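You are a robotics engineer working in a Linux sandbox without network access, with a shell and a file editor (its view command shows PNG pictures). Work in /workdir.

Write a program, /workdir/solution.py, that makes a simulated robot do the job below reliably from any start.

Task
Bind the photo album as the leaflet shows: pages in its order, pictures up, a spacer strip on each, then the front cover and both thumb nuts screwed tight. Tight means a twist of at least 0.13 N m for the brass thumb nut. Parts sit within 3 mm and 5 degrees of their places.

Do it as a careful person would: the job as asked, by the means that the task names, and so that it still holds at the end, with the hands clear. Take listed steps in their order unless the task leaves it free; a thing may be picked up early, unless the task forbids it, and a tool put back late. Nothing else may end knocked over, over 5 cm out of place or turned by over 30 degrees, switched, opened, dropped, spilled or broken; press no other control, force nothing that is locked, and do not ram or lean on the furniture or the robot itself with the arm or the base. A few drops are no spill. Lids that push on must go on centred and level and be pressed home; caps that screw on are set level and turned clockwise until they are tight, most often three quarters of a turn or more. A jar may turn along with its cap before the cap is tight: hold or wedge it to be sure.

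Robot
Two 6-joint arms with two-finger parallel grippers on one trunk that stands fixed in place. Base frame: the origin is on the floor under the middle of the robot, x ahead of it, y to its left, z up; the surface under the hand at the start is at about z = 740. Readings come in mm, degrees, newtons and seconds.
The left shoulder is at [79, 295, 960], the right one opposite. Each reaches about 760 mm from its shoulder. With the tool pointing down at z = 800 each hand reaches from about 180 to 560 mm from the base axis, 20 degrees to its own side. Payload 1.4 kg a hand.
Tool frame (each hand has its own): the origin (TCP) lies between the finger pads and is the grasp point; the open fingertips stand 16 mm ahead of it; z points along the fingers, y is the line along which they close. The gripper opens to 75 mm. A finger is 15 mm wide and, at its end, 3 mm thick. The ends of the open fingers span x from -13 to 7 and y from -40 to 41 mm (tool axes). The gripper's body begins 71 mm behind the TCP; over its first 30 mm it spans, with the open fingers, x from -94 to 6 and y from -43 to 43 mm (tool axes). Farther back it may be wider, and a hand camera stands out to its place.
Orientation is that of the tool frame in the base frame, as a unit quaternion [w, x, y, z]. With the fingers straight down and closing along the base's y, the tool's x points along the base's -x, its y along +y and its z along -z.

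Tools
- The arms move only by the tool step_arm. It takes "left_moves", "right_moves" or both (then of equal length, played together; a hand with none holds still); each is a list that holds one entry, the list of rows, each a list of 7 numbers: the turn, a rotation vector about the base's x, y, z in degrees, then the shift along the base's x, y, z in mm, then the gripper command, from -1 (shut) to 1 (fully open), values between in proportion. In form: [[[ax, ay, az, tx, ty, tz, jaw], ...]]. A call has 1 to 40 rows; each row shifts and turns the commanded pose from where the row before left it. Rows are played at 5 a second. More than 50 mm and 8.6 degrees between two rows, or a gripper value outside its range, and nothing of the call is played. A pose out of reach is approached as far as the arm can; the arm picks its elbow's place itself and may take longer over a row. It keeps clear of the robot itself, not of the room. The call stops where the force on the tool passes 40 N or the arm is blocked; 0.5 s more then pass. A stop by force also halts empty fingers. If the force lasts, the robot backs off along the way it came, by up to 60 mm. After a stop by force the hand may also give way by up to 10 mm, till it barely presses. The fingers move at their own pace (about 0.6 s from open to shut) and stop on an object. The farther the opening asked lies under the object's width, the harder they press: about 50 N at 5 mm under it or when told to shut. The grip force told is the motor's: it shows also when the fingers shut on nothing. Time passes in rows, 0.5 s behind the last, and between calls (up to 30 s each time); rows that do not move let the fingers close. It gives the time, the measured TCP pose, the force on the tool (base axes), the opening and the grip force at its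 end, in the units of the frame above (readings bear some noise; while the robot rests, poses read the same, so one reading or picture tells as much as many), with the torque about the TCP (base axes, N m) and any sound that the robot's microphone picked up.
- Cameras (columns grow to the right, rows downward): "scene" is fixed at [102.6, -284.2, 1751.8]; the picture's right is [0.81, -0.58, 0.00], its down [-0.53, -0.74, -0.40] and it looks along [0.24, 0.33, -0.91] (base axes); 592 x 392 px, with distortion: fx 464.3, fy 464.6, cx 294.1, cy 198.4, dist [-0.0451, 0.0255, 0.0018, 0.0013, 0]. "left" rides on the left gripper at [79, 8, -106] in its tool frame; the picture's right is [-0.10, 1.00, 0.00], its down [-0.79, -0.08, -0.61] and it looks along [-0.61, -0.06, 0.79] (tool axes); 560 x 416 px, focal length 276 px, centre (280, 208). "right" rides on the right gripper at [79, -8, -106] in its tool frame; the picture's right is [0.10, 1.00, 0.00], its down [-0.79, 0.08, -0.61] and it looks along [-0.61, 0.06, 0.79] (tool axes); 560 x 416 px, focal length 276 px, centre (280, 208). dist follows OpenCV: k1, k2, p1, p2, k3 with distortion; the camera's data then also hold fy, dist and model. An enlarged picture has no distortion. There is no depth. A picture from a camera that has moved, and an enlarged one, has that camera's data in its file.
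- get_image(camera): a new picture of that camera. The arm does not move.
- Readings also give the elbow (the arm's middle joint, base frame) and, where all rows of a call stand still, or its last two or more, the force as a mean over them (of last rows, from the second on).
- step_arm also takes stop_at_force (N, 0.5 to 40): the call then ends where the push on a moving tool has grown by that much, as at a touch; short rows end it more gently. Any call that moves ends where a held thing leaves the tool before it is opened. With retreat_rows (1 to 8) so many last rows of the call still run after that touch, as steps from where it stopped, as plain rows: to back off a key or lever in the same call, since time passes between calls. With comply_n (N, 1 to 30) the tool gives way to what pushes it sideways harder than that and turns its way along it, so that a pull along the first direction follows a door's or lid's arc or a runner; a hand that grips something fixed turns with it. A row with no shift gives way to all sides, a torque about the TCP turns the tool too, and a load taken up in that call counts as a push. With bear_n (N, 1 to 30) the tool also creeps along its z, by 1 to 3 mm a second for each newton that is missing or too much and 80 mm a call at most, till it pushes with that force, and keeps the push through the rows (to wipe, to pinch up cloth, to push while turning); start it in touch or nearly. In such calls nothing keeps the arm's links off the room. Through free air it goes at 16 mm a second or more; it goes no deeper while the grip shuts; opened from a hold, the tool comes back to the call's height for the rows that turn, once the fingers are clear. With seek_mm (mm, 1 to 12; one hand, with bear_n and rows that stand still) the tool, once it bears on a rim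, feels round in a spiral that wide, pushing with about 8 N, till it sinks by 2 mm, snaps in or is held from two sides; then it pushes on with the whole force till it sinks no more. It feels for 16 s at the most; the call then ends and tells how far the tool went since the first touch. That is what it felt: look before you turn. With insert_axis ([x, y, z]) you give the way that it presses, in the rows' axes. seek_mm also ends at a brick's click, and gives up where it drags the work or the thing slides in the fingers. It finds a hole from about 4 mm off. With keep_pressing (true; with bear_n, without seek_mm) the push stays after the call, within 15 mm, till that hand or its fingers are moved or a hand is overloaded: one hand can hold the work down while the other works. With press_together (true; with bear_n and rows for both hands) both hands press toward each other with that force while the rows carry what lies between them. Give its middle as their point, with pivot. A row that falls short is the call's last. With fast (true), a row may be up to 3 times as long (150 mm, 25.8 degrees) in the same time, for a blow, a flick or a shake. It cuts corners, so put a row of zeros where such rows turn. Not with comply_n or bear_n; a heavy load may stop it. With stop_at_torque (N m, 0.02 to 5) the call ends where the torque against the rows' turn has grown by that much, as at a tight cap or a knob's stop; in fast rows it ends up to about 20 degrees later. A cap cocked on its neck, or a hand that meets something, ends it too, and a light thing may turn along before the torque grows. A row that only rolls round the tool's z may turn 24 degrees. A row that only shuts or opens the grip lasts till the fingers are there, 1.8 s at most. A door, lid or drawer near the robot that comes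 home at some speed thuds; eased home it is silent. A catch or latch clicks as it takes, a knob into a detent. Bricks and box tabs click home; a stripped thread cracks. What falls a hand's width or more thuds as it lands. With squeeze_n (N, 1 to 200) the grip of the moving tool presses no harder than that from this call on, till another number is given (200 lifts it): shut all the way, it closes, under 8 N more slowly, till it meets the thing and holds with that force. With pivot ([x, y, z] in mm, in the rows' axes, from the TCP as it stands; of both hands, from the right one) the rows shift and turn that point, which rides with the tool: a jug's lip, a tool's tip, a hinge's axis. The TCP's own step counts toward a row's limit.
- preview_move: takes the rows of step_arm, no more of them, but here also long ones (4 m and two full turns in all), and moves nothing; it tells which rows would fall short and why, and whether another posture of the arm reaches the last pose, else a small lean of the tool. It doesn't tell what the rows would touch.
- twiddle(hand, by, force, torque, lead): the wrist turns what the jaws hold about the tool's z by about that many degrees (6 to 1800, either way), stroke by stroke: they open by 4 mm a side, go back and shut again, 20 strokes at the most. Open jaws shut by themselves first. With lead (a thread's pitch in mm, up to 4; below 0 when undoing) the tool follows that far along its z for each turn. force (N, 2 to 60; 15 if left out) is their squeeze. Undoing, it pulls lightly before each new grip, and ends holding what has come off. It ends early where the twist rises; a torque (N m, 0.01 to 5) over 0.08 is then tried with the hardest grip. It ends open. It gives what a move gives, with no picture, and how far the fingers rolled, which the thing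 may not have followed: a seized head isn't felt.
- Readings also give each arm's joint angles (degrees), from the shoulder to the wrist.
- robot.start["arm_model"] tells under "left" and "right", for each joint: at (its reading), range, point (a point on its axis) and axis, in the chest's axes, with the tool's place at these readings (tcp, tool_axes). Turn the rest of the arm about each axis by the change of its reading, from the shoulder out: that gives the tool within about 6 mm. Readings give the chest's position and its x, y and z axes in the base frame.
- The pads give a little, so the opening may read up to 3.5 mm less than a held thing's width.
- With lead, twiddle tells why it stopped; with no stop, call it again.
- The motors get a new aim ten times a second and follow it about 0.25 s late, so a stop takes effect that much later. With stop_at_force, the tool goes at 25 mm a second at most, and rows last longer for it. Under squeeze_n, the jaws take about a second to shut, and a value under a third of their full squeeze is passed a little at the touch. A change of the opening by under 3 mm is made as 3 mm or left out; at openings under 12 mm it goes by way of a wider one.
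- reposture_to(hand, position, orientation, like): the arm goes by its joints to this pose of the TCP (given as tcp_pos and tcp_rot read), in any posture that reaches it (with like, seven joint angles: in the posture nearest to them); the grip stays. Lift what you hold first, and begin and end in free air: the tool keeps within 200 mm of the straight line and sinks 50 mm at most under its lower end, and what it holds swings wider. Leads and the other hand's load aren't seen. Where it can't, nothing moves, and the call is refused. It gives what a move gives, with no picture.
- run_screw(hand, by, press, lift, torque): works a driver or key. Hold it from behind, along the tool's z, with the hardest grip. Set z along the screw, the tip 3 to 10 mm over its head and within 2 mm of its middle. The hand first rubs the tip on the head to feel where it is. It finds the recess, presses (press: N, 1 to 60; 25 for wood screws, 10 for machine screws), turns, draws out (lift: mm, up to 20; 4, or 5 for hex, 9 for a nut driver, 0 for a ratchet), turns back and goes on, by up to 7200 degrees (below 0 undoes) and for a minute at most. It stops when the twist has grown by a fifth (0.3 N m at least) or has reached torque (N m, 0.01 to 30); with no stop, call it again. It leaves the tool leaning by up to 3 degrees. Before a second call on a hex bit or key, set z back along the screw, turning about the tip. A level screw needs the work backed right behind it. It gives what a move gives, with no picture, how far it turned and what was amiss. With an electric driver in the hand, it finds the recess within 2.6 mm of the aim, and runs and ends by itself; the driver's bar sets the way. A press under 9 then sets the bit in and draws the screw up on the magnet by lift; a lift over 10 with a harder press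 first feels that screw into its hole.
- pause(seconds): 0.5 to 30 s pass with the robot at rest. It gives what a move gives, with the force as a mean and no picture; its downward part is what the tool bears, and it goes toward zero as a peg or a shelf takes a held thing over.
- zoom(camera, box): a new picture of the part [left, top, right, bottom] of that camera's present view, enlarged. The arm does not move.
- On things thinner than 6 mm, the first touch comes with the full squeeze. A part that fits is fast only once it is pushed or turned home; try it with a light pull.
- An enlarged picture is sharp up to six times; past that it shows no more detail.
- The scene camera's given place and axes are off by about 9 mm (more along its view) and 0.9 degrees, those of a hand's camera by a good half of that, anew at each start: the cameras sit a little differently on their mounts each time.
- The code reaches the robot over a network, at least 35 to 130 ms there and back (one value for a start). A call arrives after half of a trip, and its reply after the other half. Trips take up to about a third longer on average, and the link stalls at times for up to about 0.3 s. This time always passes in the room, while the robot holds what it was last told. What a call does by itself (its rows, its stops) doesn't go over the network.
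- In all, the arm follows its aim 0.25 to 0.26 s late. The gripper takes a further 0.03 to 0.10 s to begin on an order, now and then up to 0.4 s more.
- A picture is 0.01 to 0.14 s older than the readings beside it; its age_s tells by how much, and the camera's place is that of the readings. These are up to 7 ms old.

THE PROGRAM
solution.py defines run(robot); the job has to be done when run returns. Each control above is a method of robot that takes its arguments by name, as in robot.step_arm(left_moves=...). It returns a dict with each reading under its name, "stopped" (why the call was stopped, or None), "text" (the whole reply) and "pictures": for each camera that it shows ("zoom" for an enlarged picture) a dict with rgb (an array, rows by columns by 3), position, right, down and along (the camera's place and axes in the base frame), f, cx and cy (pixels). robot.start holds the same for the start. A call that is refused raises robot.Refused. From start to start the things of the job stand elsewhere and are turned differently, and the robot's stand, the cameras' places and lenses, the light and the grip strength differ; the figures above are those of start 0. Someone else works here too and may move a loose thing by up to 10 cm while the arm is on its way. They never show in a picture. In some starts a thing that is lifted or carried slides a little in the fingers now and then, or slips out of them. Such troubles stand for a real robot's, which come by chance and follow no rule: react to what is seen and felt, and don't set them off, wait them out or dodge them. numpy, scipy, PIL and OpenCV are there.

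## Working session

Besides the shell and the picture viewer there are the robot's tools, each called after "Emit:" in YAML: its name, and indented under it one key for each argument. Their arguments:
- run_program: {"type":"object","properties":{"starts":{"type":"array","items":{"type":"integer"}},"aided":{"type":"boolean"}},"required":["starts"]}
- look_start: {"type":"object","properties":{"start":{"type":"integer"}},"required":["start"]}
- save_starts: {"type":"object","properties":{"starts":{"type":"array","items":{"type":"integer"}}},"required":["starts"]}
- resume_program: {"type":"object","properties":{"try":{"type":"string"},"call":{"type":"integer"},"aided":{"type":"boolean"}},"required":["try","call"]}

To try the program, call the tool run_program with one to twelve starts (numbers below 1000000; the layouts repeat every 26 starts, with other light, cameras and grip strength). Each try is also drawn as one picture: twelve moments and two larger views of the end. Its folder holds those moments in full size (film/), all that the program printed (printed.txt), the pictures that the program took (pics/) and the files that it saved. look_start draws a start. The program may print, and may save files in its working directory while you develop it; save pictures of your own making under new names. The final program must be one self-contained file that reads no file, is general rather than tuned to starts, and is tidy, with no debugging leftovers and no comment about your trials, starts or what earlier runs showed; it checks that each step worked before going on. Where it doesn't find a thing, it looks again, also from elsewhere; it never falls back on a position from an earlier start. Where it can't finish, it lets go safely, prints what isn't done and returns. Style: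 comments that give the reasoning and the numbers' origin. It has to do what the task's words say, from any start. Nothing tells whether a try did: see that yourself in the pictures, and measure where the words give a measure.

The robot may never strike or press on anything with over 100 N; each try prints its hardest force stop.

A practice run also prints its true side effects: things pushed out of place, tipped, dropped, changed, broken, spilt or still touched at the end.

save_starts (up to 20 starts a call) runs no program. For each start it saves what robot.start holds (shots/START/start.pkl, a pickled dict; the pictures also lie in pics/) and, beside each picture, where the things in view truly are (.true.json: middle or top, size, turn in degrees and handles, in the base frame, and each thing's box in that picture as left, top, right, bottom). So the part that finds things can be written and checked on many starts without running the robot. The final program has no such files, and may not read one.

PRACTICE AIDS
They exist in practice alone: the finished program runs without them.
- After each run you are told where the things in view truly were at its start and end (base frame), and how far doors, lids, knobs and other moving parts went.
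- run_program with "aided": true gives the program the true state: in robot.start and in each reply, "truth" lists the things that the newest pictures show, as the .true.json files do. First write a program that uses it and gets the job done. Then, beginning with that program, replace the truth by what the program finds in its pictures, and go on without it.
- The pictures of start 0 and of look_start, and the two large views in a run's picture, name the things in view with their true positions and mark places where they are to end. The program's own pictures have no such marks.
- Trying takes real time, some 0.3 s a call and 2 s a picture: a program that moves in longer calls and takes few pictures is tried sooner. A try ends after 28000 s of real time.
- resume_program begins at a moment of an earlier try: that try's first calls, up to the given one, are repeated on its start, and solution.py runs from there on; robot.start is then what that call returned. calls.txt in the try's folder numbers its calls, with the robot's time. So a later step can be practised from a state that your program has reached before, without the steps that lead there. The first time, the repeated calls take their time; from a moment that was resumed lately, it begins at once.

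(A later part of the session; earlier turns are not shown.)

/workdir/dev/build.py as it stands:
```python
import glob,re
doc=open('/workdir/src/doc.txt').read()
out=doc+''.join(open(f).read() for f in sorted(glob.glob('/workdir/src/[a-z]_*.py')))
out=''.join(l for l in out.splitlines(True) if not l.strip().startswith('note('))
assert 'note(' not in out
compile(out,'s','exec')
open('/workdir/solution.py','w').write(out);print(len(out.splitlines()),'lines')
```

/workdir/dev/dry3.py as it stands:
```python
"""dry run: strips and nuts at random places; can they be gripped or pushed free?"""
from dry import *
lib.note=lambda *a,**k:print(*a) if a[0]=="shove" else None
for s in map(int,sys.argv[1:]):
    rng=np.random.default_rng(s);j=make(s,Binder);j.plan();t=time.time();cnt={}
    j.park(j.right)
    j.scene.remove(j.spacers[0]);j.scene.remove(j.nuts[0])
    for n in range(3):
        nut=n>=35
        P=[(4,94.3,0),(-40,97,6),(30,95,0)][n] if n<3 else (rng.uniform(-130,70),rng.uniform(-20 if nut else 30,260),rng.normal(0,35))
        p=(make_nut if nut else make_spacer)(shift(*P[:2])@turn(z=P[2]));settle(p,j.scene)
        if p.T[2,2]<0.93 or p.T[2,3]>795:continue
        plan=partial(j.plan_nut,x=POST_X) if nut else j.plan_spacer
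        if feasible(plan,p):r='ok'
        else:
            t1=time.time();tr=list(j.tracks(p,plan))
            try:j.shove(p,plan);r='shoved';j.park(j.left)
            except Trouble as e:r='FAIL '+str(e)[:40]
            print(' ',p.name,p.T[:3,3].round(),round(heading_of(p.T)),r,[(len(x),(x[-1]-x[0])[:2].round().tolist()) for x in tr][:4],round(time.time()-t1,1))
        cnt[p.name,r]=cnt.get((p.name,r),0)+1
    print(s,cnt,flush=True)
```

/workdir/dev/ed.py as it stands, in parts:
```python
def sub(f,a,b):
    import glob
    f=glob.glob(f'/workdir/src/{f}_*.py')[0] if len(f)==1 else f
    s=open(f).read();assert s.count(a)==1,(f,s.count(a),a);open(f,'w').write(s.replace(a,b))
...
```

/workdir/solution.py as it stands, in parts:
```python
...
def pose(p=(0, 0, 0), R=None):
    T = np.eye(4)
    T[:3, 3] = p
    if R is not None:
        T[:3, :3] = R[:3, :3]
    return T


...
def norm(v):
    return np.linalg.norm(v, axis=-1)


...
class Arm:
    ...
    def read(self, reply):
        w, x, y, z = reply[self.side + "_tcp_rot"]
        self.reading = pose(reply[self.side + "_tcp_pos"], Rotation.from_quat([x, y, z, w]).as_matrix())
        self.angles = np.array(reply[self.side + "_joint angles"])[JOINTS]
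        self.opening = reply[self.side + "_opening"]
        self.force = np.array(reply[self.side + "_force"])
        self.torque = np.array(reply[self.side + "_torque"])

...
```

```bash
cd /workdir; ls src; grep -n "4\.5" src/*.py; grep -n "def shove" -A75 src/*.py | cut -c1-170
```

```text
a_geom.py
b_kit.py
c_vision.py
d_arm.py
doc.txt
e_find.py
f_rig.py
g_survey.py
h_take.py
i_stack.py
j_fall.py
k_nuts.py
src/f_rig.py:164:        if arm.opening > 74.5:
src/g_survey.py:153:        margin = (0, 185.5, 227) + np.linspace(-1, 1, 9)[:, None] * (0, -4.5, 9)      # in cell 1
src/h_take.py:149:            if norm(miss) < (near_enough if lowered < 11 else 4.5):
src/i_stack.py:169:            drop = fingertips[:, 2].min() - self.seat()[2, 3] - 4.5
src/i_stack.py:215:        arm, seat = self.left, self.seat() @ shift(x=-6, z=part.thickness - 4.5)
src/h_take.py:177:    def shove(self, part, plan):
src/h_take.py-178-        """Push a part out of a tight spot with the shut fingers, whose tips just touch the ground.
src/h_take.py-179-
src/h_take.py-180-        Toward the robot is best: the leaning fingers then trail and cannot dig in.
src/h_take.py-181-        """
src/h_take.py-182-        arm, plans = self.left, []
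src/h_take.py-183-        tracks = sorted(self.tracks(part, plan), key=lambda track: 10 * len(track) + (track[-1] - track[0])[0])
src/h_take.py-184-        for track, side, lean, heading in itertools.product(tracks, (0, -20, 20), (15, 30, 45), (0, -40, 40, -90)):
src/h_take.py-185-            points = [track[k] for k in np.linspace(0, len(track) - 1, 8).round().astype(int)]
src/h_take.py-186-            grip = turn(z=heading) @ turn(x=side) @ strip_grip(lean, 17)
src/h_take.py-187-            # Above the track, and on it with room for the arm's error to either side.
src/h_take.py-188-            plans.append([pose(point + off) @ grip for off in ((0, 0, 42), (3, 5, 1), (-3, -5, 1)) for point in points])
src/h_take.py-189-        if not plans:
src/h_take.py-190-            raise Trouble(f"there is no way to push the {part.name} free")
src/h_take.py-191-        above = plans[self.choose(arm, dict(enumerate(plans)), (), 0)][:8]
src/h_take.py-192-        note("shove", above[0][:3, 3], above[-1][:3, 3], above[0][:3, 2], above[0][:3, 1])
src/h_take.py-193-        self.do(Path(arm).grip(0))
src/h_take.py-194-        _, error = self.hover(arm, above[0], opening=0)
src/h_take.py-195-        path = Path(arm)
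src/h_take.py-196-        for T in above:
src/h_take.py-197-            path.line(error @ shift(z=-43) @ T, 4)
src/h_take.py-198-        self.play(path.rest(2), stop_at_force=7)        # more would slide the whole board
src/h_take.py-199-        self.do(Path(arm).along((0, 0, 45)))
src/h_take.py-200-
src/h_take.py-201-    def restock(self, stock, count, make, near, levels):
src/h_take.py-202-        """Look, first round a place and then all over the board, till `count` parts of a kind are known."""
src/h_take.py-203-        near, doubted = corners((-70, 70), (-70, 70), [MAT_Z]) + (*near[:2], 0), list(stock)
src/h_take.py-204-        for points, direction in ((near, (-0.2, 0.2, 1)), (TRAY, (-0.5, 0, 1)), (GUTTER, (0, 0.05, 1)),
src/h_take.py-205-                                  (near, (0.2, -0.3, 1)), (TRAY, (0.1, 0.4, 1)), (JIG, (-0.3, 0, 1)),
src/h_take.py-206-                                  (GUTTER, (-0.5, 0.1, 1)), (JIG, (0.3, 0.3, 1)), (GUTTER, (0, 0.4, 1))):
src/h_take.py-207-            wide = self.look(self.left, points, direction, 320)
src/h_take.py-208-            # A falling part may have knocked others away.
src/h_take.py-209-            for part in [part for part in doubted if Edges(wide, [part], self.scene).telling.sum() > 15]:
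src/h_take.py-210-                doubted.remove(part)
src/h_take.py-211-                if fit([wide], [part], [Freedom(part, (1, 1, 0, 0, 0, 1))], self.scene)[0] < 0.3:
src/h_take.py-212-                    note("knocked away", part.T[:3, 3])
src/h_take.py-213-                    stock.remove(part)
src/h_take.py-214-                    self.scene.remove(part)
src/h_take.py-215-            stock += self.spot(self.left, wide, make, levels, count - len(stock))
src/h_take.py-216-            if len(stock) == count:
src/h_take.py-217-                break
src/h_take.py-218-        stock.sort(key=lambda part: -part.T[2, 3])      # they may lie on one another
src/h_take.py-219-        if not stock:
src/h_take.py-220-            raise Trouble(f"no further {make(np.eye(4)).name} is to be found")
```

```bash
cd /workdir; grep -n "def take_lying" -A75 src/*.py | cut -d- -f3- | cut -c1-150; cat dev/ed.py
```

```text
src/h_take.py:128:    def take_lying(self, part, plan):
        """Take a strip or nut with the left hand. It may have been moved since it was last seen."""
        if not feasible(plan, part):
            raise Cramped(f"there is no room to grip the {part.name}")
        arm, grip, lowered = self.left, plan(part), 0
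        wide, error = self.hover(arm, shift(z=42) @ part.T @ grip)
        close = self.shoot(arm, wide.view, around(part, 12))
        if fit([close], [part], [Freedom(part, (2, 2, 0.3, 0.3, 0.3, 2 * (not part.rods)))], self.in_view())[0] < 0.55:
            raise Lost(f"the {part.name} is no longer where it was")
        self.do(Path(arm).grip(42).line(error @ shift(z=3) @ part.T @ grip, 5).rest(1))
        # The pads are narrow and the arm lands 2 mm off, so the last of the way is steered by sight.
        for near_enough in (1.5, 1.5, 1.8, 2.1, 2.4, 2.7, 3):
            view = View(inv(error) @ arm.tool() @ arm.mount)
            close = self.shoot(arm, view, around(part, 8))
            if fit([close], [part], [Freedom(view, (2, 2, 2, 0, 0, 0.2), part.T)], self.in_view())[0] < 0.5:
                self.do(Path(arm).along((0, 0, 40)))
                raise Lost(f"the {part.name} is no longer where it was")
            miss = gap(view.T @ inv(arm.mount), part.T @ grip)[:3]
            error, lowered = arm.tool() @ arm.mount @ inv(view.T), lowered + miss[2]
            note("  grip miss", miss, end="")
            # A free hand is there within 10 mm; leaning fingertips may meet the ground 3 mm early.
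            if norm(miss) < (near_enough if lowered < 11 else 4.5):
                break
            if lowered > 18:
                self.do(Path(arm).along((0, 0, 50)))
                raise Cramped(f"a finger stands on something beside the {part.name}")
            self.do(Path(arm).along(-miss, CREEP).rest(1))
        self.lift(arm, part, error, 20 if part.rods else 15, (0, 0, 42))

    def tracks(self, part, plan):
        """Tracks on which fingertips push a part along, across or round, to where the plan finds a grip."""
        x, y = part.spans()[0][1, :2]
        core, moved = corners(np.arange(2 - x, x, 4), (3 - y, y - 3), [5]), copy.copy(part)
        fixed = [body for body in self.scene if body not in self.nuts]      # a loose nut gives way
        # Where to touch it, and how it moves for 10 mm. Pushed at one end, a strip turns near the other.
        pushes = [((-x - 4, 0, 0), shift(10)), ((0, -y - 4, 0), shift(0, 10))]
        pushes += [((1.3 * end, -y - 4, 0), about((-0.75 * end, 0, 0), turn(z=end / 4))) for end, _ in part.holes]
        for (touch, step), side in itertools.product(pushes, (0, 180)):
            T, level = part.T @ turn(z=side), pose(part.T[:3, 3], turn(z=heading_of(part.T) + side))
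            places, good = [level @ matrix_power(step, k) @ inv(level) @ T for k in range(-1, 14)], 0
            for k, moved.T in enumerate(places[2:], 3):
                if min(body.distance(apply(moved.T, core)).min() for body in fixed) < -1:
                    break
                settle(moved, fixed)
                good = good + 1 if feasible(plan, moved) else 0
                if good == 2:       # one step more than is needed, as the soft arm lags
                    yield [apply(place, touch) for place in places[:k]]
                    break

    def shove(self, part, plan):
        """Push a part out of a tight spot with the shut fingers, whose tips just touch the ground.

        Toward the robot is best: the leaning fingers then trail and cannot dig in.
        """
        arm, plans = self.left, []
        tracks = sorted(self.tracks(part, plan), key=lambda track: 10 * len(track) + (track[-1] - track[0])[0])
        for track, side, lean, heading in itertools.product(tracks, (0, -20, 20), (15, 30, 45), (0, -40, 40, -90)):
            points = [track[k] for k in np.linspace(0, len(track) - 1, 8).round().astype(int)]
            grip = turn(z=heading) @ turn(x=side) @ strip_grip(lean, 17)
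            # Above the track, and on it with room for the arm's error to either side.
            plans.append([pose(point + off) @ grip for off in ((0, 0, 42), (3, 5, 1), (-3, -5, 1)) for point in points])
        if not plans:
            raise Trouble(f"there is no way to push the {part.name} free")
        above = plans[self.choose(arm, dict(enumerate(plans)), (), 0)][:8]
        note("shove", above[0][:3, 3], above[-1][:3, 3], above[0][:3, 2], above[0][:3, 1])
        self.do(Path(arm).grip(0))
        _, error = self.hover(arm, above[0], opening=0)
        path = Path(arm)
        for T in above:
            path.line(error @ shift(z=-43) @ T, 4)
        self.play(path.rest(2), stop_at_force=7)        # more would slide the whole board
        self.do(Path(arm).along((0, 0, 45)))

    def restock(self, stock, count, make, near, levels):
        """Look, first round a place and then all over the board, till `count` parts of a kind are known."""
        near, doubted = corners((-70, 70), (-70, 70), [MAT_Z]) + (*near[:2], 0), list(stock)
def sub(f,a,b):
    import glob
    f=glob.glob(f'/workdir/src/{f}_*.py')[0] if len(f)==1 else f
    s=open(f).read();assert s.count(a)==1,(f,s.count(a),a);open(f,'w').write(s.replace(a,b))
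def cut(f,a,b,new):
    """replace from a up to (not including) b; b None = end"""
    import glob
    f=glob.glob(f'/workdir/src/{f}_*.py')[0]
    s=open(f).read();i=s.index(a);j=len(s) if b is None else s.index(b,i+1);open(f,'w').write(s[:i]+new+s[j:])
```

```bash
cd /workdir; grep -n "def strip_grip" -A12 src/*.py | cut -d- -f3-; grep -n "def shove" -A25 src_058/h_take.py | cut -c1-140; ls runs | tail -8
```

```text
src/h_take.py:28:def strip_grip(lean, ahead):
    """Across the middle, the strip this far ahead of the tool's origin."""
    return shift(z=1.5) @ turn(y=-lean) @ DOWN @ shift(1, 0, -ahead)


def nut_grip(lean, heading=0):
    """By the upper 8 mm, so that the fingertips stay off the cover when the nut is home."""
    return shift(z=NUT_HEIGHT / 2) @ turn(z=heading) @ turn(y=-lean) @ DOWN @ shift(1.5, 0, -14 - lean / 25)


def in_slot(sheet):
    """A sheet's pose when stood upright in its slot, where it cannot jam, and its way out.

063_start3
063_start6
063_start9
064_start12
064_start13
064_start19
064_start25
064_start3
```

```bash
cd /workdir/dev; python - <<'E'
from ed import sub
sub('h','''leaning fingertips may meet the ground 3 mm early.
            if norm(miss) < (near_enough if lowered < 11 else 4.5):''','''leaning fingertips may meet the ground 5 mm early.
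            if norm(miss) < (near_enough if lowered < 11 else 6):''')
sub('h','''            plans.append([pose(point + off) @ grip for off in ((0, 0, 42), (3, 5, 1), (-3, -5, 1)) for point in points])''','''            plans.append([pose(at + off) @ grip for off in ((0, 0, 42), (3, 5, 1), (-3, -5, 1)) for at in points])''')
E
cd ..; python dev/build.py; awk 'length>120' solution.py; wc -l solution.py; python -m pyflakes solution.py 2>&1 | head; cd dev; (time python dry.py 0 2) 2>&1 | tail -8; python dry3.py 4 2>&1 | tail -8
```

```text
2288 lines
2288 solution.py
python3.13: No module named pyflakes
  park r 3  strokes 14 65 -120  park r 2  strokes 14 60 -120  park r 1  strokes 14 65 -120  park l 0  park r 0
 0 [435.  45.   0.] 599 26.3
  park r 3  strokes 32 45 -85  park r 2  strokes 14 65 -120  park r 1  strokes 32 45 -85  park l 0  park r 0
 2 [535.  45.   0.] 590 24.1

real	0m50.983s
user	0m50.451s
sys	0m0.271s
shove [ 63.01  95.48 805.6 ] [-36.99  95.48 805.6 ] [ 0.41 -0.09 -0.91] [-0.6   0.72 -0.34]
  spacer strip [  4.  94. 747.] 0 shoved [(10, [90.0, 0.0]), (11, [-100.0, 0.0])] 2.0
shove [ 91.63 101.04 805.6 ] [-28.37 101.04 805.6 ] [ 0.26 -0.33 -0.91] [ 0.    0.94 -0.34]
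  spacer strip [ 30.  95. 747.] 0 shoved [(7, [60.0, 0.0]), (13, [-120.0, 0.0])] 1.7
4 {('spacer strip', 'shoved'): 2}
```

```bash
cd /workdir; python - <<'E'
import ast,builtins,re,symtable
src=open('solution.py').read()
t=ast.parse(src)
top=symtable.symtable(src,'s','exec')
glob={s.get_name() for s in top.get_symbols() if s.is_assigned() or s.is_imported() or s.is_namespace()}
def walk(tab):
    for s in tab.get_symbols():
        if s.is_global() and s.is_referenced() and s.get_name() not in glob and not hasattr(builtins,s.get_name()):
            print('undefined',tab.get_name(),s.get_name())
    for c in tab.get_children(): walk(c)
walk(top)
for g in glob:
    if len(re.findall(r'\b'+g+r'\b',src))<2: print('unused',g)
meths={n.name for c in ast.walk(t) if isinstance(c,ast.ClassDef) for n in c.body if isinstance(n,ast.FunctionDef)}
for m in meths:
    if not m.startswith('__') and len(re.findall(r'\b'+m+r'\b',src))<2: print('unused method',m)
stored={n.attr for n in ast.walk(t) if isinstance(n,ast.Attribute) and isinstance(n.ctx,ast.Store)}
for n in ast.walk(t):
    if isinstance(n,ast.Attribute) and isinstance(n.value,ast.Name) and n.value.id=='self' and n.attr not in stored|meths: print('attr?',n.attr,n.lineno)
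E
grep -n "note(\|open(\|truth\|imwrite\|\.save(" solution.py; cp solution.py sol_065.py; rm -rf src_065; cp -r src src_065; python -c "
for s in range(156,182): print(s,s%26,end='; ')"
```

```text
156 0; 157 1; 158 2; 159 3; 160 4; 161 5; 162 6; 163 7; 164 8; 165 9; 166 10; 167 11; 168 12; 169 13; 170 14; 171 15; 172 16; 173 17; 174 18; 175 19; 176 20; 177 21; 178 22; 179 23; 180 24; 181 25; 
```

```bash
cd /workdir; cmp solution.py sol_065.py && echo same; ls runs | tail -3
```

```text
same
064_start19
064_start25
064_start3
```

Emit:
run_program:
  starts: [156,157,158,159,160,161,164,171,174,175,177,180]

```text
start 156: the program ran to its end; ended at 1447 s after 606 calls; force stops 0; side effects: none; picture: runs/065_start156/film.png
truly, at the start (base frame, mm): pink album page middle [480.0, -216.0, 826.0], turned 90.0 degrees; brown spacer strip middle [455.0, 300.0, 760.0], turned -90.0 degrees; yellow album page middle [330.0, -146.0, 826.0], turned 90.0 degrees; brown spacer strip middle [455.0, 240.0, 760.0], turned -90.0 degrees; green album page middle [480.0, -286.0, 826.0], turned 90.0 degrees; brown spacer strip middle [455.0, 180.0, 760.0], turned -90.0 degrees; orange album page middle [480.0, -146.0, 826.0], turned 90.0 degrees; brown spacer strip middle [320.0, 305.0, 760.0], turned -90.0 degrees; purple album page middle [330.0, -216.0, 826.0], turned 90.0 degrees; brown spacer strip middle [320.0, 250.0, 760.0], turned -90.0 degrees; album front cover middle [330.0, -290.0, 826.0], turned -51.0 degrees; brass thumb nut middle [304.0, 193.0, 752.0], turned 75.0 degrees; brass thumb nut middle [293.0, 138.0, 752.0], turned -109.0 degrees; album back cover middle [435.0, 45.0, 802.0], turned -90.0 degrees; bookbinding project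 board middle [405.0, 0.0, 762.0], turned -90.0 degrees; keepsake box middle [415.0, -735.0, 755.0], turned -90.0 degrees
truly, at the end (base frame, mm): pink album page middle [435.0, 45.0, 787.0], turned -90.0 degrees; brown spacer strip middle [436.0, 108.0, 798.0], turned -91.0 degrees; yellow album page middle [435.0, 45.0, 792.0], turned -91.0 degrees; brown spacer strip middle [435.0, 109.0, 807.0], turned -91.0 degrees; green album page middle [435.0, 45.0, 797.0], turned -91.0 degrees; brown spacer strip middle [436.0, 109.0, 802.0], turned -91.0 degrees; orange album page middle [435.0, 44.0, 801.0], turned -91.0 degrees; brown spacer strip middle [436.0, 108.0, 788.0], turned -90.0 degrees; purple album page middle [435.0, 44.0, 806.0], turned -91.0 degrees; brown spacer strip middle [436.0, 109.0, 793.0], turned -91.0 degrees; album front cover middle [434.0, 45.0, 810.0], turned -91.0 degrees; brass thumb nut middle [469.0, 108.0, 817.0], turned 30.0 degrees; brass thumb nut middle [402.0, 109.0, 817.0], turned -154.0 degrees; folded red t-shirt middle [450.0, -737.0, 775.0], turned -89.0 degrees; keepsake box middle [415.0, -735.0, 755.0], turned -90.0 degrees; folded green t-shirt middle [458.0, -736.0, 754.0], turned -91.0 degrees
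Trying again, as the right arm stopped: stopped in row 1 (left hand): the held thing left the tool; the commanded pose is now the measured one.
Looking again, as the thumb nut has left the fingers.
A thumb nut is down on the cover and takes a twist of 0.25 N m.
A thumb nut is down on the cover and takes a twist of 0.28 N m.
A thumb nut is down on the cover and takes a twist of 0.28 N m.
The album is bound.

start 157: the program ran to its end; ended at 1590 s after 665 calls; force stops 0; side effects: none; picture: runs/065_start157/film.png
truly, at the start (base frame, mm): pink album page middle [530.0, -265.0, 826.0], turned 90.0 degrees; brown spacer strip middle [505.0, 250.0, 760.0], turned -90.0 degrees; yellow album page middle [380.0, -196.0, 826.0], turned 90.0 degrees; brown spacer strip middle [505.0, 190.0, 760.0], turned -90.0 degrees; green album page middle [530.0, -335.0, 826.0], turned 90.0 degrees; brown spacer strip middle [505.0, 130.0, 760.0], turned -90.0 degrees; orange album page middle [530.0, -195.0, 826.0], turned 90.0 degrees; brown spacer strip middle [370.0, 255.0, 760.0], turned -90.0 degrees; purple album page middle [380.0, -266.0, 826.0], turned 90.0 degrees; brown spacer strip middle [370.0, 200.0, 760.0], turned -90.0 degrees; album front cover middle [380.0, -340.0, 826.0], turned -50.0 degrees; brass thumb nut middle [355.0, 135.0, 752.0], turned 90.0 degrees; brass thumb nut middle [355.0, 75.0, 752.0], turned 90.0 degrees
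truly, at the end (base frame, mm): pink album page middle [484.0, -5.0, 787.0], turned -91.0 degrees; brown spacer strip middle [485.0, 59.0, 807.0], turned -91.0 degrees; yellow album page middle [485.0, -4.0, 792.0], turned -91.0 degrees; brown spacer strip middle [485.0, 59.0, 802.0], turned -91.0 degrees; green album page middle [485.0, -5.0, 797.0], turned -90.0 degrees; brown spacer strip middle [485.0, 59.0, 798.0], turned -91.0 degrees; orange album page middle [485.0, -5.0, 801.0], turned -91.0 degrees; brown spacer strip middle [485.0, 59.0, 788.0], turned -91.0 degrees; purple album page middle [484.0, -5.0, 806.0], turned -91.0 degrees; brown spacer strip middle [486.0, 59.0, 793.0], turned -90.0 degrees; album front cover middle [484.0, -5.0, 810.0], turned -91.0 degrees; brass thumb nut middle [453.0, 60.0, 817.0], turned 28.0 degrees; brass thumb nut middle [519.0, 59.0, 817.0], turned 13.0 degrees
A thumb nut is down on the cover and takes a twist of 0.27 N m.
A thumb nut is down on the cover and takes a twist of 0.29 N m.
A thumb nut is down on the cover and takes a twist of 0.37 N m.
The album is bound.

start 158: the program ran to its end; ended at 1680 s after 702 calls; force stops 0; side effects: none; picture: runs/065_start158/film.png
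truly, at the start (base frame, mm): pink album page middle [580.0, -215.0, 826.0], turned 90.0 degrees; brown spacer strip middle [555.0, 300.0, 760.0], turned -90.0 degrees; yellow album page middle [430.0, -146.0, 826.0], turned 90.0 degrees; brown spacer strip middle [555.0, 240.0, 760.0], turned -90.0 degrees; green album page middle [580.0, -285.0, 826.0], turned 90.0 degrees; brown spacer strip middle [555.0, 180.0, 760.0], turned -90.0 degrees; orange album page middle [580.0, -145.0, 826.0], turned 90.0 degrees; brown spacer strip middle [420.0, 305.0, 760.0], turned -90.0 degrees; purple album page middle [430.0, -216.0, 826.0], turned 90.0 degrees; brown spacer strip middle [420.0, 250.0, 760.0], turned -90.0 degrees; album front cover middle [430.0, -290.0, 826.0], turned -50.0 degrees; brass thumb nut middle [405.0, 185.0, 752.0], turned 90.0 degrees; brass thumb nut middle [405.0, 125.0, 752.0], turned 90.0 degrees; keepsake box middle [515.0, -735.0, 755.0], turned -90.0 degrees
truly, at the end (base frame, mm): pink album page middle [534.0, 45.0, 787.0], turned -91.0 degrees; brown spacer strip middle [536.0, 109.0, 798.0], turned -91.0 degrees; yellow album page middle [535.0, 45.0, 792.0], turned -91.0 degrees; brown spacer strip middle [535.0, 108.0, 807.0], turned -91.0 degrees; green album page middle [535.0, 45.0, 797.0], turned -91.0 degrees; brown spacer strip middle [536.0, 109.0, 802.0], turned -91.0 degrees; orange album page middle [535.0, 45.0, 801.0], turned -91.0 degrees; brown spacer strip middle [536.0, 109.0, 788.0], turned -91.0 degrees; purple album page middle [535.0, 45.0, 806.0], turned -91.0 degrees; brown spacer strip middle [536.0, 109.0, 793.0], turned -91.0 degrees; album front cover middle [534.0, 44.0, 810.0], turned -91.0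 degrees; brass thumb nut middle [503.0, 109.0, 817.0], turned 15.0 degrees; brass thumb nut middle [569.0, 109.0, 817.0], turned 4.0 degrees
Trying again, as the spacer strip is not to be seen well in the hand.
A thumb nut is down on the cover and takes a twist of 0.29 N m.
A thumb nut is down on the cover and takes a twist of 0.29 N m.
A thumb nut is down on the cover and takes a twist of 0.33 N m.
The album is bound.

start 159: the program ran to its end; ended at 1421 s after 618 calls; force stops 0; side effects: none; picture: runs/065_start159/film.png
truly, at the start (base frame, mm): pink album page middle [480.0, -165.0, 826.0], turned 90.0 degrees; brown spacer strip middle [455.0, 350.0, 760.0], turned -90.0 degrees; yellow album page middle [330.0, -96.0, 826.0], turned 90.0 degrees; brown spacer strip middle [455.0, 290.0, 760.0], turned -90.0 degrees; green album page middle [480.0, -235.0, 826.0], turned 90.0 degrees; brown spacer strip middle [455.0, 230.0, 760.0], turned -90.0 degrees; orange album page middle [480.0, -95.0, 826.0], turned 90.0 degrees; brown spacer strip middle [320.0, 355.0, 760.0], turned -90.0 degrees; purple album page middle [330.0, -166.0, 826.0], turned 90.0 degrees; brown spacer strip middle [320.0, 300.0, 760.0], turned -90.0 degrees; album front cover middle [330.0, -240.0, 826.0], turned -49.0 degrees; brass thumb nut middle [305.0, 235.0, 752.0], turned 90.0 degrees; brass thumb nut middle [318.0, 161.0, 752.0], turned -103.0 degrees; album back cover middle [435.0, 95.0, 802.0], turned -90.0 degrees; bookbinding project board middle [405.0, 50.0, 762.0], turned -90.0 degrees; folded red t-shirt middle [451.0, -687.0, 775.0], turned -89.0 degrees
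truly, at the end (base frame, mm): pink album page middle [434.0, 95.0, 787.0], turned -91.0 degrees; brown spacer strip middle [435.0, 159.0, 798.0], turned -91.0 degrees; yellow album page middle [435.0, 95.0, 792.0], turned -91.0 degrees; brown spacer strip middle [436.0, 158.0, 807.0], turned -91.0 degrees; green album page middle [435.0, 95.0, 797.0], turned -91.0 degrees; brown spacer strip middle [436.0, 159.0, 802.0], turned -91.0 degrees; orange album page middle [435.0, 95.0, 801.0], turned -91.0 degrees; brown spacer strip middle [436.0, 158.0, 788.0], turned -91.0 degrees; purple album page middle [433.0, 95.0, 806.0], turned -92.0 degrees; brown spacer strip middle [435.0, 159.0, 793.0], turned -91.0 degrees; album front cover middle [434.0, 95.0, 810.0], turned -91.0 degrees; brass thumb nut middle [403.0, 159.0, 817.0], turned 21.0 degrees; brass thumb nut middle [468.0, 158.0, 817.0], turned -174.0 degrees; folded red t-shirt middle [451.0, -687.0, 775.0], turned -89.0 degrees; keepsake box middle [415.0, -685.0, 755.0], turned -90.0 degrees; folded green t-shirt middle [458.0, -686.0, 754.0], turned -91.0 degrees
A thumb nut is down on the cover and takes a twist of 0.29 N m.
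A thumb nut is down on the cover and takes a twist of 0.22 N m.
A thumb nut is down on the cover and takes a twist of 0.29 N m.
The album is bound.

start 160: the program ran to its end; ended at 1401 s after 590 calls; force stops 0; side effects: none; picture: runs/065_start160/film.png
truly, at the start (base frame, mm): pink album page middle [530.0, -215.0, 826.0], turned 90.0 degrees; brown spacer strip middle [505.0, 300.0, 760.0], turned -90.0 degrees; yellow album page middle [380.0, -146.0, 826.0], turned 90.0 degrees; brown spacer strip middle [505.0, 240.0, 760.0], turned -90.0 degrees; green album page middle [530.0, -285.0, 826.0], turned 90.0 degrees; brown spacer strip middle [505.0, 180.0, 760.0], turned -90.0 degrees; orange album page middle [530.0, -145.0, 826.0], turned 90.0 degrees; brown spacer strip middle [370.0, 305.0, 760.0], turned -90.0 degrees; purple album page middle [380.0, -216.0, 826.0], turned 90.0 degrees; brown spacer strip middle [370.0, 250.0, 760.0], turned -90.0 degrees; album front cover middle [380.0, -290.0, 826.0], turned -48.0 degrees; brass thumb nut middle [355.0, 185.0, 752.0], turned 90.0 degrees; brass thumb nut middle [373.0, 125.0, 752.0], turned 110.0 degrees; album back cover middle [485.0, 45.0, 802.0], turned -90.0 degrees; bookbinding project board middle [455.0, 0.0, 762.0], turned -90.0 degrees; keepsake box middle [465.0, -735.0, 755.0], turned -90.0 degrees
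truly, at the end (base frame, mm): pink album page middle [484.0, 45.0, 787.0], turned -91.0 degrees; brown spacer strip middle [486.0, 109.0, 807.0], turned -91.0 degrees; yellow album page middle [485.0, 45.0, 792.0], turned -91.0 degrees; brown spacer strip middle [486.0, 108.0, 802.0], turned -91.0 degrees; green album page middle [486.0, 45.0, 797.0], turned -91.0 degrees; brown spacer strip middle [486.0, 109.0, 798.0], turned -91.0 degrees; orange album page middle [485.0, 45.0, 801.0], turned -91.0 degrees; brown spacer strip middle [486.0, 108.0, 788.0], turned -90.0 degrees; purple album page middle [485.0, 44.0, 806.0], turned -91.0 degrees; brown spacer strip middle [486.0, 109.0, 793.0], turned -91.0 degrees; album front cover middle [485.0, 45.0, 810.0], turned -91.0 degrees; brass thumb nut middle [453.0, 109.0, 817.0], turned 16.0 degrees; brass thumb nut middle [519.0, 109.0, 817.0], turned 32.0 degrees; keepsake box middle [465.0, -735.0, 755.0], turned -90.0 degrees; folded red t-shirt middle [501.0, -737.0, 775.0], turned -89.0 degrees
A thumb nut is down on the cover and takes a twist of 0.36 N m.
A thumb nut is down on the cover and takes a twist of 0.33 N m.
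A thumb nut is down on the cover and takes a twist of 0.35 N m.
The album is bound.

start 161: the program ran to its end; ended at 1686 s after 685 calls; force stops 0; side effects: none; picture: runs/065_start161/film.png
truly, at the start (base frame, mm): pink album page middle [580.0, -265.0, 826.0], turned 90.0 degrees; brown spacer strip middle [555.0, 250.0, 760.0], turned -90.0 degrees; yellow album page middle [430.0, -196.0, 826.0], turned 90.0 degrees; brown spacer strip middle [555.0, 190.0, 760.0], turned -90.0 degrees; green album page middle [580.0, -335.0, 826.0], turned 90.0 degrees; brown spacer strip middle [555.0, 130.0, 760.0], turned -90.0 degrees; orange album page middle [580.0, -195.0, 826.0], turned 90.0 degrees; brown spacer strip middle [420.0, 255.0, 760.0], turned -90.0 degrees; purple album page middle [430.0, -266.0, 826.0], turned 90.0 degrees; brown spacer strip middle [420.0, 200.0, 760.0], turned -90.0 degrees; album front cover middle [430.0, -340.0, 826.0], turned -50.0 degrees; brass thumb nut middle [405.0, 135.0, 752.0], turned 90.0 degrees; brass thumb nut middle [405.0, 75.0, 752.0], turned 90.0 degrees; album back cover middle [535.0, -5.0, 802.0], turned -90.0 degrees; bookbinding project board middle [505.0, -50.0, 762.0], turned -90.0 degrees
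truly, at the end (base frame, mm): pink album page middle [534.0, -5.0, 787.0], turned -91.0 degrees; brown spacer strip middle [536.0, 60.0, 798.0], turned -91.0 degrees; yellow album page middle [535.0, -4.0, 792.0], turned -91.0 degrees; brown spacer strip middle [536.0, 59.0, 807.0], turned -91.0 degrees; green album page middle [535.0, -4.0, 797.0], turned -91.0 degrees; brown spacer strip middle [536.0, 60.0, 802.0], turned -91.0 degrees; orange album page middle [535.0, -4.0, 801.0], turned -91.0 degrees; brown spacer strip middle [535.0, 59.0, 788.0], turned -91.0 degrees; purple album page middle [535.0, -4.0, 806.0], turned -91.0 degrees; brown spacer strip middle [536.0, 60.0, 793.0], turned -91.0 degrees; album front cover middle [536.0, -5.0, 810.0], turned -91.0 degrees; brass thumb nut middle [569.0, 59.0, 817.0], turned 10.0 degrees; brass thumb nut middle [503.0, 60.0, 817.0], turned 10.0 degrees
A thumb nut is down on the cover and takes a twist of 0.25 N m.
A thumb nut is down on the cover and takes a twist of 0.31 N m.
A thumb nut is down on the cover and takes a twist of 0.25 N m.
The album is bound.

start 164: the program ran to its end; ended at 1839 s after 694 calls; force stops 0; side effects: none; picture: runs/065_start164/film.png
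truly, at the start (base frame, mm): pink album page middle [580.0, -315.0, 826.0], turned 90.0 degrees; brown spacer strip middle [555.0, 200.0, 760.0], turned -90.0 degrees; yellow album page middle [430.0, -246.0, 826.0], turned 90.0 degrees; brown spacer strip middle [555.0, 140.0, 760.0], turned -90.0 degrees; green album page middle [580.0, -385.0, 826.0], turned 90.0 degrees; brown spacer strip middle [555.0, 80.0, 760.0], turned -90.0 degrees; orange album page middle [580.0, -245.0, 826.0], turned 90.0 degrees; brown spacer strip middle [420.0, 205.0, 760.0], turned -90.0 degrees; purple album page middle [430.0, -316.0, 826.0], turned 90.0 degrees; brown spacer strip middle [420.0, 150.0, 760.0], turned -90.0 degrees; album front cover middle [430.0, -390.0, 826.0], turned -50.0 degrees; brass thumb nut middle [405.0, 85.0, 752.0], turned 90.0 degrees; brass thumb nut middle [405.0, 25.0, 752.0], turned 90.0 degrees
truly, at the end (base frame, mm): pink album page middle [535.0, -55.0, 787.0], turned -91.0 degrees; brown spacer strip middle [536.0, 9.0, 802.0], turned -90.0 degrees; yellow album page middle [536.0, -55.0, 792.0], turned -90.0 degrees; brown spacer strip middle [537.0, 8.0, 807.0], turned -91.0 degrees; green album page middle [535.0, -55.0, 797.0], turned -90.0 degrees; brown spacer strip middle [535.0, 9.0, 798.0], turned -91.0 degrees; orange album page middle [535.0, -55.0, 801.0], turned -90.0 degrees; brown spacer strip middle [535.0, 9.0, 788.0], turned -90.0 degrees; purple album page middle [536.0, -55.0, 806.0], turned -90.0 degrees; brown spacer strip middle [535.0, 9.0, 793.0], turned -90.0 degrees; album front cover middle [536.0, -56.0, 810.0], turned -91.0 degrees; brass thumb nut middle [503.0, 9.0, 817.0], turned 14.0 degrees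; brass thumb nut middle [569.0, 8.0, 817.0], turned 12.0 degrees
Trying again, as the fingers have missed the thumb nut.
Trying again, as the left arm stopped: it cannot go as far.
A thumb nut is down on the cover and takes a twist of 0.26 N m.
A thumb nut is down on the cover and takes a twist of 0.24 N m.
A thumb nut is down on the cover and takes a twist of 0.26 N m.
The album is bound.

start 171: the program ran to its end; ended at 1435 s after 617 calls; force stops 0; side effects: none; picture: runs/065_start171/film.png
truly, at the start (base frame, mm): pink album page middle [530.0, -165.0, 826.0], turned 90.0 degrees; brown spacer strip middle [505.0, 350.0, 760.0], turned -90.0 degrees; yellow album page middle [380.0, -96.0, 826.0], turned 90.0 degrees; brown spacer strip middle [505.0, 290.0, 760.0], turned -90.0 degrees; green album page middle [530.0, -235.0, 826.0], turned 90.0 degrees; brown spacer strip middle [505.0, 230.0, 760.0], turned -90.0 degrees; orange album page middle [530.0, -95.0, 826.0], turned 90.0 degrees; brown spacer strip middle [370.0, 355.0, 760.0], turned -90.0 degrees; purple album page middle [380.0, -166.0, 826.0], turned 90.0 degrees; brown spacer strip middle [370.0, 300.0, 760.0], turned -90.0 degrees; album front cover middle [380.0, -240.0, 826.0], turned -50.0 degrees; brass thumb nut middle [355.0, 235.0, 752.0], turned 90.0 degrees; brass thumb nut middle [355.0, 175.0, 752.0], turned 90.0 degrees; album back cover middle [485.0, 95.0, 802.0], turned -90.0 degrees; bookbinding project board middle [455.0, 50.0, 762.0], turned -90.0 degrees; keepsake box middle [465.0, -685.0, 755.0], turned -90.0 degrees
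truly, at the end (base frame, mm): pink album page middle [485.0, 95.0, 787.0], turned -90.0 degrees; brown spacer strip middle [486.0, 160.0, 807.0], turned -91.0 degrees; yellow album page middle [484.0, 96.0, 792.0], turned -91.0 degrees; brown spacer strip middle [485.0, 159.0, 793.0], turned -91.0 degrees; green album page middle [484.0, 96.0, 797.0], turned -91.0 degrees; brown spacer strip middle [485.0, 159.0, 788.0], turned -91.0 degrees; orange album page middle [485.0, 95.0, 801.0], turned -90.0 degrees; brown spacer strip middle [485.0, 159.0, 802.0], turned -91.0 degrees; purple album page middle [484.0, 95.0, 806.0], turned -91.0 degrees; brown spacer strip middle [486.0, 160.0, 798.0], turned -91.0 degrees; album front cover middle [484.0, 95.0, 810.0], turned -91.0 degrees; brass thumb nut middle [519.0, 159.0, 817.0], turned 37.0 degrees; brass thumb nut middle [453.0, 160.0, 817.0], turned 39.0 degrees; keepsake box middle [465.0, -685.0, 755.0], turned -90.0 degrees; folded red t-shirt middle [501.0, -687.0, 775.0], turned -89.0 degrees; folded green t-shirt middle [508.0, -686.0, 754.0], turned -91.0 degrees
Trying again, as the spacer strip is not to be seen well in the hand.
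A thumb nut is down on the cover and takes a twist of 0.34 N m.
A thumb nut is down on the cover and takes a twist of 0.25 N m.
A thumb nut is down on the cover and takes a twist of 0.28 N m.
The album is bound.

start 174: the program ran to its end; ended at 1323 s after 554 calls; force stops 0; side effects: none; picture: runs/065_start174/film.png
truly, at the start (base frame, mm): pink album page middle [480.0, -216.0, 826.0], turned 90.0 degrees; brown spacer strip middle [455.0, 300.0, 760.0], turned -90.0 degrees; yellow album page middle [330.0, -146.0, 826.0], turned 90.0 degrees; brown spacer strip middle [455.0, 240.0, 760.0], turned -90.0 degrees; green album page middle [480.0, -286.0, 826.0], turned 90.0 degrees; brown spacer strip middle [455.0, 180.0, 760.0], turned -90.0 degrees; orange album page middle [480.0, -146.0, 826.0], turned 90.0 degrees; brown spacer strip middle [320.0, 305.0, 760.0], turned -90.0 degrees; purple album page middle [330.0, -216.0, 826.0], turned 90.0 degrees; brown spacer strip middle [320.0, 250.0, 760.0], turned -90.0 degrees; album front cover middle [330.0, -290.0, 826.0], turned -51.0 degrees; brass thumb nut middle [305.0, 185.0, 752.0], turned 90.0 degrees; brass thumb nut middle [295.0, 138.0, 752.0], turned 39.0 degrees; album back cover middle [435.0, 45.0, 802.0], turned -90.0 degrees; bookbinding project board middle [405.0, 0.0, 762.0], turned -90.0 degrees; keepsake box middle [415.0, -735.0, 755.0], turned -90.0 degrees
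truly, at the end (base frame, mm): pink album page middle [435.0, 45.0, 787.0], turned -91.0 degrees; brown spacer strip middle [435.0, 109.0, 798.0], turned -91.0 degrees; yellow album page middle [435.0, 45.0, 792.0], turned -91.0 degrees; brown spacer strip middle [436.0, 109.0, 807.0], turned -90.0 degrees; green album page middle [435.0, 45.0, 797.0], turned -91.0 degrees; brown spacer strip middle [436.0, 108.0, 802.0], turned -91.0 degrees; orange album page middle [434.0, 45.0, 801.0], turned -91.0 degrees; brown spacer strip middle [435.0, 109.0, 788.0], turned -91.0 degrees; purple album page middle [434.0, 44.0, 806.0], turned -91.0 degrees; brown spacer strip middle [435.0, 109.0, 793.0], turned -91.0 degrees; album front cover middle [436.0, 45.0, 810.0], turned -90.0 degrees; brass thumb nut middle [403.0, 110.0, 817.0], turned 64.0 degrees; brass thumb nut middle [469.0, 109.0, 817.0], turned 5.0 degrees; folded red t-shirt middle [450.0, -737.0, 775.0], turned -89.0 degrees; keepsake box middle [415.0, -735.0, 755.0], turned -90.0 degrees; folded green t-shirt middle [458.0, -736.0, 754.0], turned -91.0 degrees
A thumb nut is down on the cover and takes a twist of 0.29 N m.
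A thumb nut is down on the cover and takes a twist of 0.28 N m.
A thumb nut is down on the cover and takes a twist of 0.25 N m.
The album is bound.

start 175: the program ran to its end; ended at 1371 s after 590 calls; force stops 0; side effects: none; picture: runs/065_start175/film.png
truly, at the start (base frame, mm): pink album page middle [530.0, -116.0, 826.0], turned 90.0 degrees; brown spacer strip middle [505.0, 400.0, 760.0], turned -90.0 degrees; yellow album page middle [380.0, -46.0, 826.0], turned 90.0 degrees; brown spacer strip middle [505.0, 340.0, 760.0], turned -90.0 degrees; green album page middle [530.0, -186.0, 826.0], turned 90.0 degrees; brown spacer strip middle [505.0, 280.0, 760.0], turned -90.0 degrees; orange album page middle [530.0, -46.0, 826.0], turned 90.0 degrees; brown spacer strip middle [370.0, 405.0, 760.0], turned -90.0 degrees; purple album page middle [380.0, -116.0, 826.0], turned 90.0 degrees; brown spacer strip middle [370.0, 350.0, 760.0], turned -90.0 degrees; album front cover middle [380.0, -190.0, 826.0], turned -50.0 degrees; brass thumb nut middle [355.0, 285.0, 752.0], turned 90.0 degrees; brass thumb nut middle [355.0, 225.0, 752.0], turned 90.0 degrees; album back cover middle [485.0, 145.0, 802.0], turned -90.0 degrees; bookbinding project board middle [455.0, 100.0, 762.0], turned -90.0 degrees; keepsake box middle [465.0, -635.0, 755.0], turned -90.0 degrees
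truly, at the end (base frame, mm): pink album page middle [485.0, 145.0, 787.0], turned -91.0 degrees; brown spacer strip middle [486.0, 208.0, 788.0], turned -91.0 degrees; yellow album page middle [485.0, 145.0, 792.0], turned -91.0 degrees; brown spacer strip middle [486.0, 209.0, 793.0], turned -91.0 degrees; green album page middle [485.0, 145.0, 797.0], turned -91.0 degrees; brown spacer strip middle [486.0, 209.0, 798.0], turned -91.0 degrees; orange album page middle [484.0, 144.0, 801.0], turned -91.0 degrees; brown spacer strip middle [486.0, 208.0, 802.0], turned -91.0 degrees; purple album page middle [484.0, 144.0, 806.0], turned -91.0 degrees; brown spacer strip middle [486.0, 209.0, 807.0], turned -91.0 degrees; album front cover middle [486.0, 145.0, 810.0], turned -91.0 degrees; brass thumb nut middle [519.0, 208.0, 817.0], turned 22.0 degrees; brass thumb nut middle [453.0, 209.0, 817.0], turned 22.0 degrees; folded red t-shirt middle [500.0, -637.0, 775.0], turned -89.0 degrees; keepsake box middle [465.0, -635.0, 755.0], turned -90.0 degrees; folded green t-shirt middle [508.0, -636.0, 754.0], turned -91.0 degrees
A thumb nut is down on the cover and takes a twist of 0.25 N m.
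A thumb nut is down on the cover and takes a twist of 0.39 N m.
A thumb nut is down on the cover and takes a twist of 0.30 N m.
The album is bound.

start 177: the program ran to its end; ended at 1833 s after 687 calls; force stops 0; side effects: none; picture: runs/065_start177/film.png
truly, at the start (base frame, mm): pink album page middle [580.0, -166.0, 826.0], turned 90.0 degrees; brown spacer strip middle [555.0, 350.0, 760.0], turned -90.0 degrees; yellow album page middle [430.0, -96.0, 826.0], turned 90.0 degrees; brown spacer strip middle [555.0, 290.0, 760.0], turned -90.0 degrees; green album page middle [580.0, -236.0, 826.0], turned 90.0 degrees; brown spacer strip middle [555.0, 230.0, 760.0], turned -90.0 degrees; orange album page middle [580.0, -96.0, 826.0], turned 90.0 degrees; brown spacer strip middle [420.0, 355.0, 760.0], turned -90.0 degrees; purple album page middle [430.0, -166.0, 826.0], turned 90.0 degrees; brown spacer strip middle [420.0, 300.0, 760.0], turned -90.0 degrees; album front cover middle [430.0, -240.0, 826.0], turned -50.0 degrees; brass thumb nut middle [405.0, 235.0, 752.0], turned 90.0 degrees; brass thumb nut middle [405.0, 175.0, 752.0], turned 90.0 degrees; keepsake box middle [515.0, -685.0, 755.0], turned -90.0 degrees; folded red t-shirt middle [550.0, -687.0, 775.0], turned -89.0 degrees
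truly, at the end (base frame, mm): pink album page middle [534.0, 96.0, 787.0], turned -90.0 degrees; brown spacer strip middle [535.0, 159.0, 807.0], turned -90.0 degrees; yellow album page middle [534.0, 95.0, 792.0], turned -91.0 degrees; brown spacer strip middle [536.0, 158.0, 793.0], turned -91.0 degrees; green album page middle [534.0, 96.0, 797.0], turned -91.0 degrees; brown spacer strip middle [535.0, 160.0, 788.0], turned -90.0 degrees; orange album page middle [533.0, 95.0, 801.0], turned -92.0 degrees; brown spacer strip middle [535.0, 159.0, 802.0], turned -90.0 degrees; purple album page middle [535.0, 95.0, 806.0], turned -90.0 degrees; brown spacer strip middle [535.0, 159.0, 798.0], turned -92.0 degrees; album front cover middle [535.0, 95.0, 810.0], turned -91.0 degrees; brass thumb nut middle [569.0, 159.0, 817.0], turned 36.0 degrees; brass thumb nut middle [503.0, 160.0, 817.0], turned 40.0 degrees; keepsake box middle [515.0, -685.0, 755.0], turned -90.0 degrees; folded red t-shirt middle [550.0, -687.0, 775.0], turned -89.0 degrees; toy cube middle [377.0, -785.0, 761.0], turned -78.0 degrees
Looking again, as the green page has left the fingers.
Looking again, as the green page has left the fingers.
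Looking again, as the green page has left the fingers.
A thumb nut is down on the cover and takes a twist of 0.28 N m.
A thumb nut is down on the cover and takes a twist of 0.30 N m.
A thumb nut is down on the cover and takes a twist of 0.26 N m.
The album is bound.

start 180: the program ran to its end; ended at 1457 s after 651 calls; force stops 0; side effects: none; picture: runs/065_start180/film.png
truly, at the start (base frame, mm): pink album page middle [530.0, -216.0, 826.0], turned 90.0 degrees; brown spacer strip middle [505.0, 300.0, 760.0], turned -90.0 degrees; yellow album page middle [380.0, -146.0, 826.0], turned 90.0 degrees; brown spacer strip middle [505.0, 240.0, 760.0], turned -90.0 degrees; green album page middle [530.0, -286.0, 826.0], turned 90.0 degrees; brown spacer strip middle [505.0, 180.0, 760.0], turned -90.0 degrees; orange album page middle [530.0, -146.0, 826.0], turned 90.0 degrees; brown spacer strip middle [370.0, 305.0, 760.0], turned -90.0 degrees; purple album page middle [380.0, -216.0, 826.0], turned 90.0 degrees; brown spacer strip middle [370.0, 250.0, 760.0], turned -90.0 degrees; album front cover middle [380.0, -290.0, 826.0], turned -50.0 degrees; brass thumb nut middle [355.0, 185.0, 752.0], turned 90.0 degrees; brass thumb nut middle [355.0, 125.0, 752.0], turned 90.0 degrees; album back cover middle [485.0, 45.0, 802.0], turned -90.0 degrees; bookbinding project board middle [455.0, 0.0, 762.0], turned -90.0 degrees; keepsake box middle [465.0, -735.0, 755.0], turned -90.0 degrees
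truly, at the end (base frame, mm): pink album page middle [485.0, 45.0, 787.0], turned -91.0 degrees; brown spacer strip middle [486.0, 108.0, 798.0], turned -91.0 degrees; yellow album page middle [486.0, 45.0, 792.0], turned -91.0 degrees; brown spacer strip middle [486.0, 108.0, 802.0], turned -91.0 degrees; green album page middle [485.0, 45.0, 797.0], turned -91.0 degrees; brown spacer strip middle [486.0, 108.0, 807.0], turned -91.0 degrees; orange album page middle [484.0, 45.0, 801.0], turned -91.0 degrees; brown spacer strip middle [486.0, 108.0, 788.0], turned -90.0 degrees; purple album page middle [485.0, 44.0, 806.0], turned -91.0 degrees; brown spacer strip middle [486.0, 108.0, 793.0], turned -91.0 degrees; album front cover middle [485.0, 45.0, 810.0], turned -90.0 degrees; brass thumb nut middle [453.0, 109.0, 817.0], turned 35.0 degrees; brass thumb nut middle [519.0, 108.0, 817.0], turned 24.0 degrees; keepsake box middle [465.0, -735.0, 755.0], turned -90.0 degrees; folded red t-shirt middle [500.0, -737.0, 775.0], turned -89.0 degrees
A thumb nut is down on the cover and takes a twist of 0.26 N m.
A thumb nut is down on the cover and takes a twist of 0.26 N m.
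A thumb nut is down on the cover and takes a twist of 0.33 N m.
The album is bound.
```

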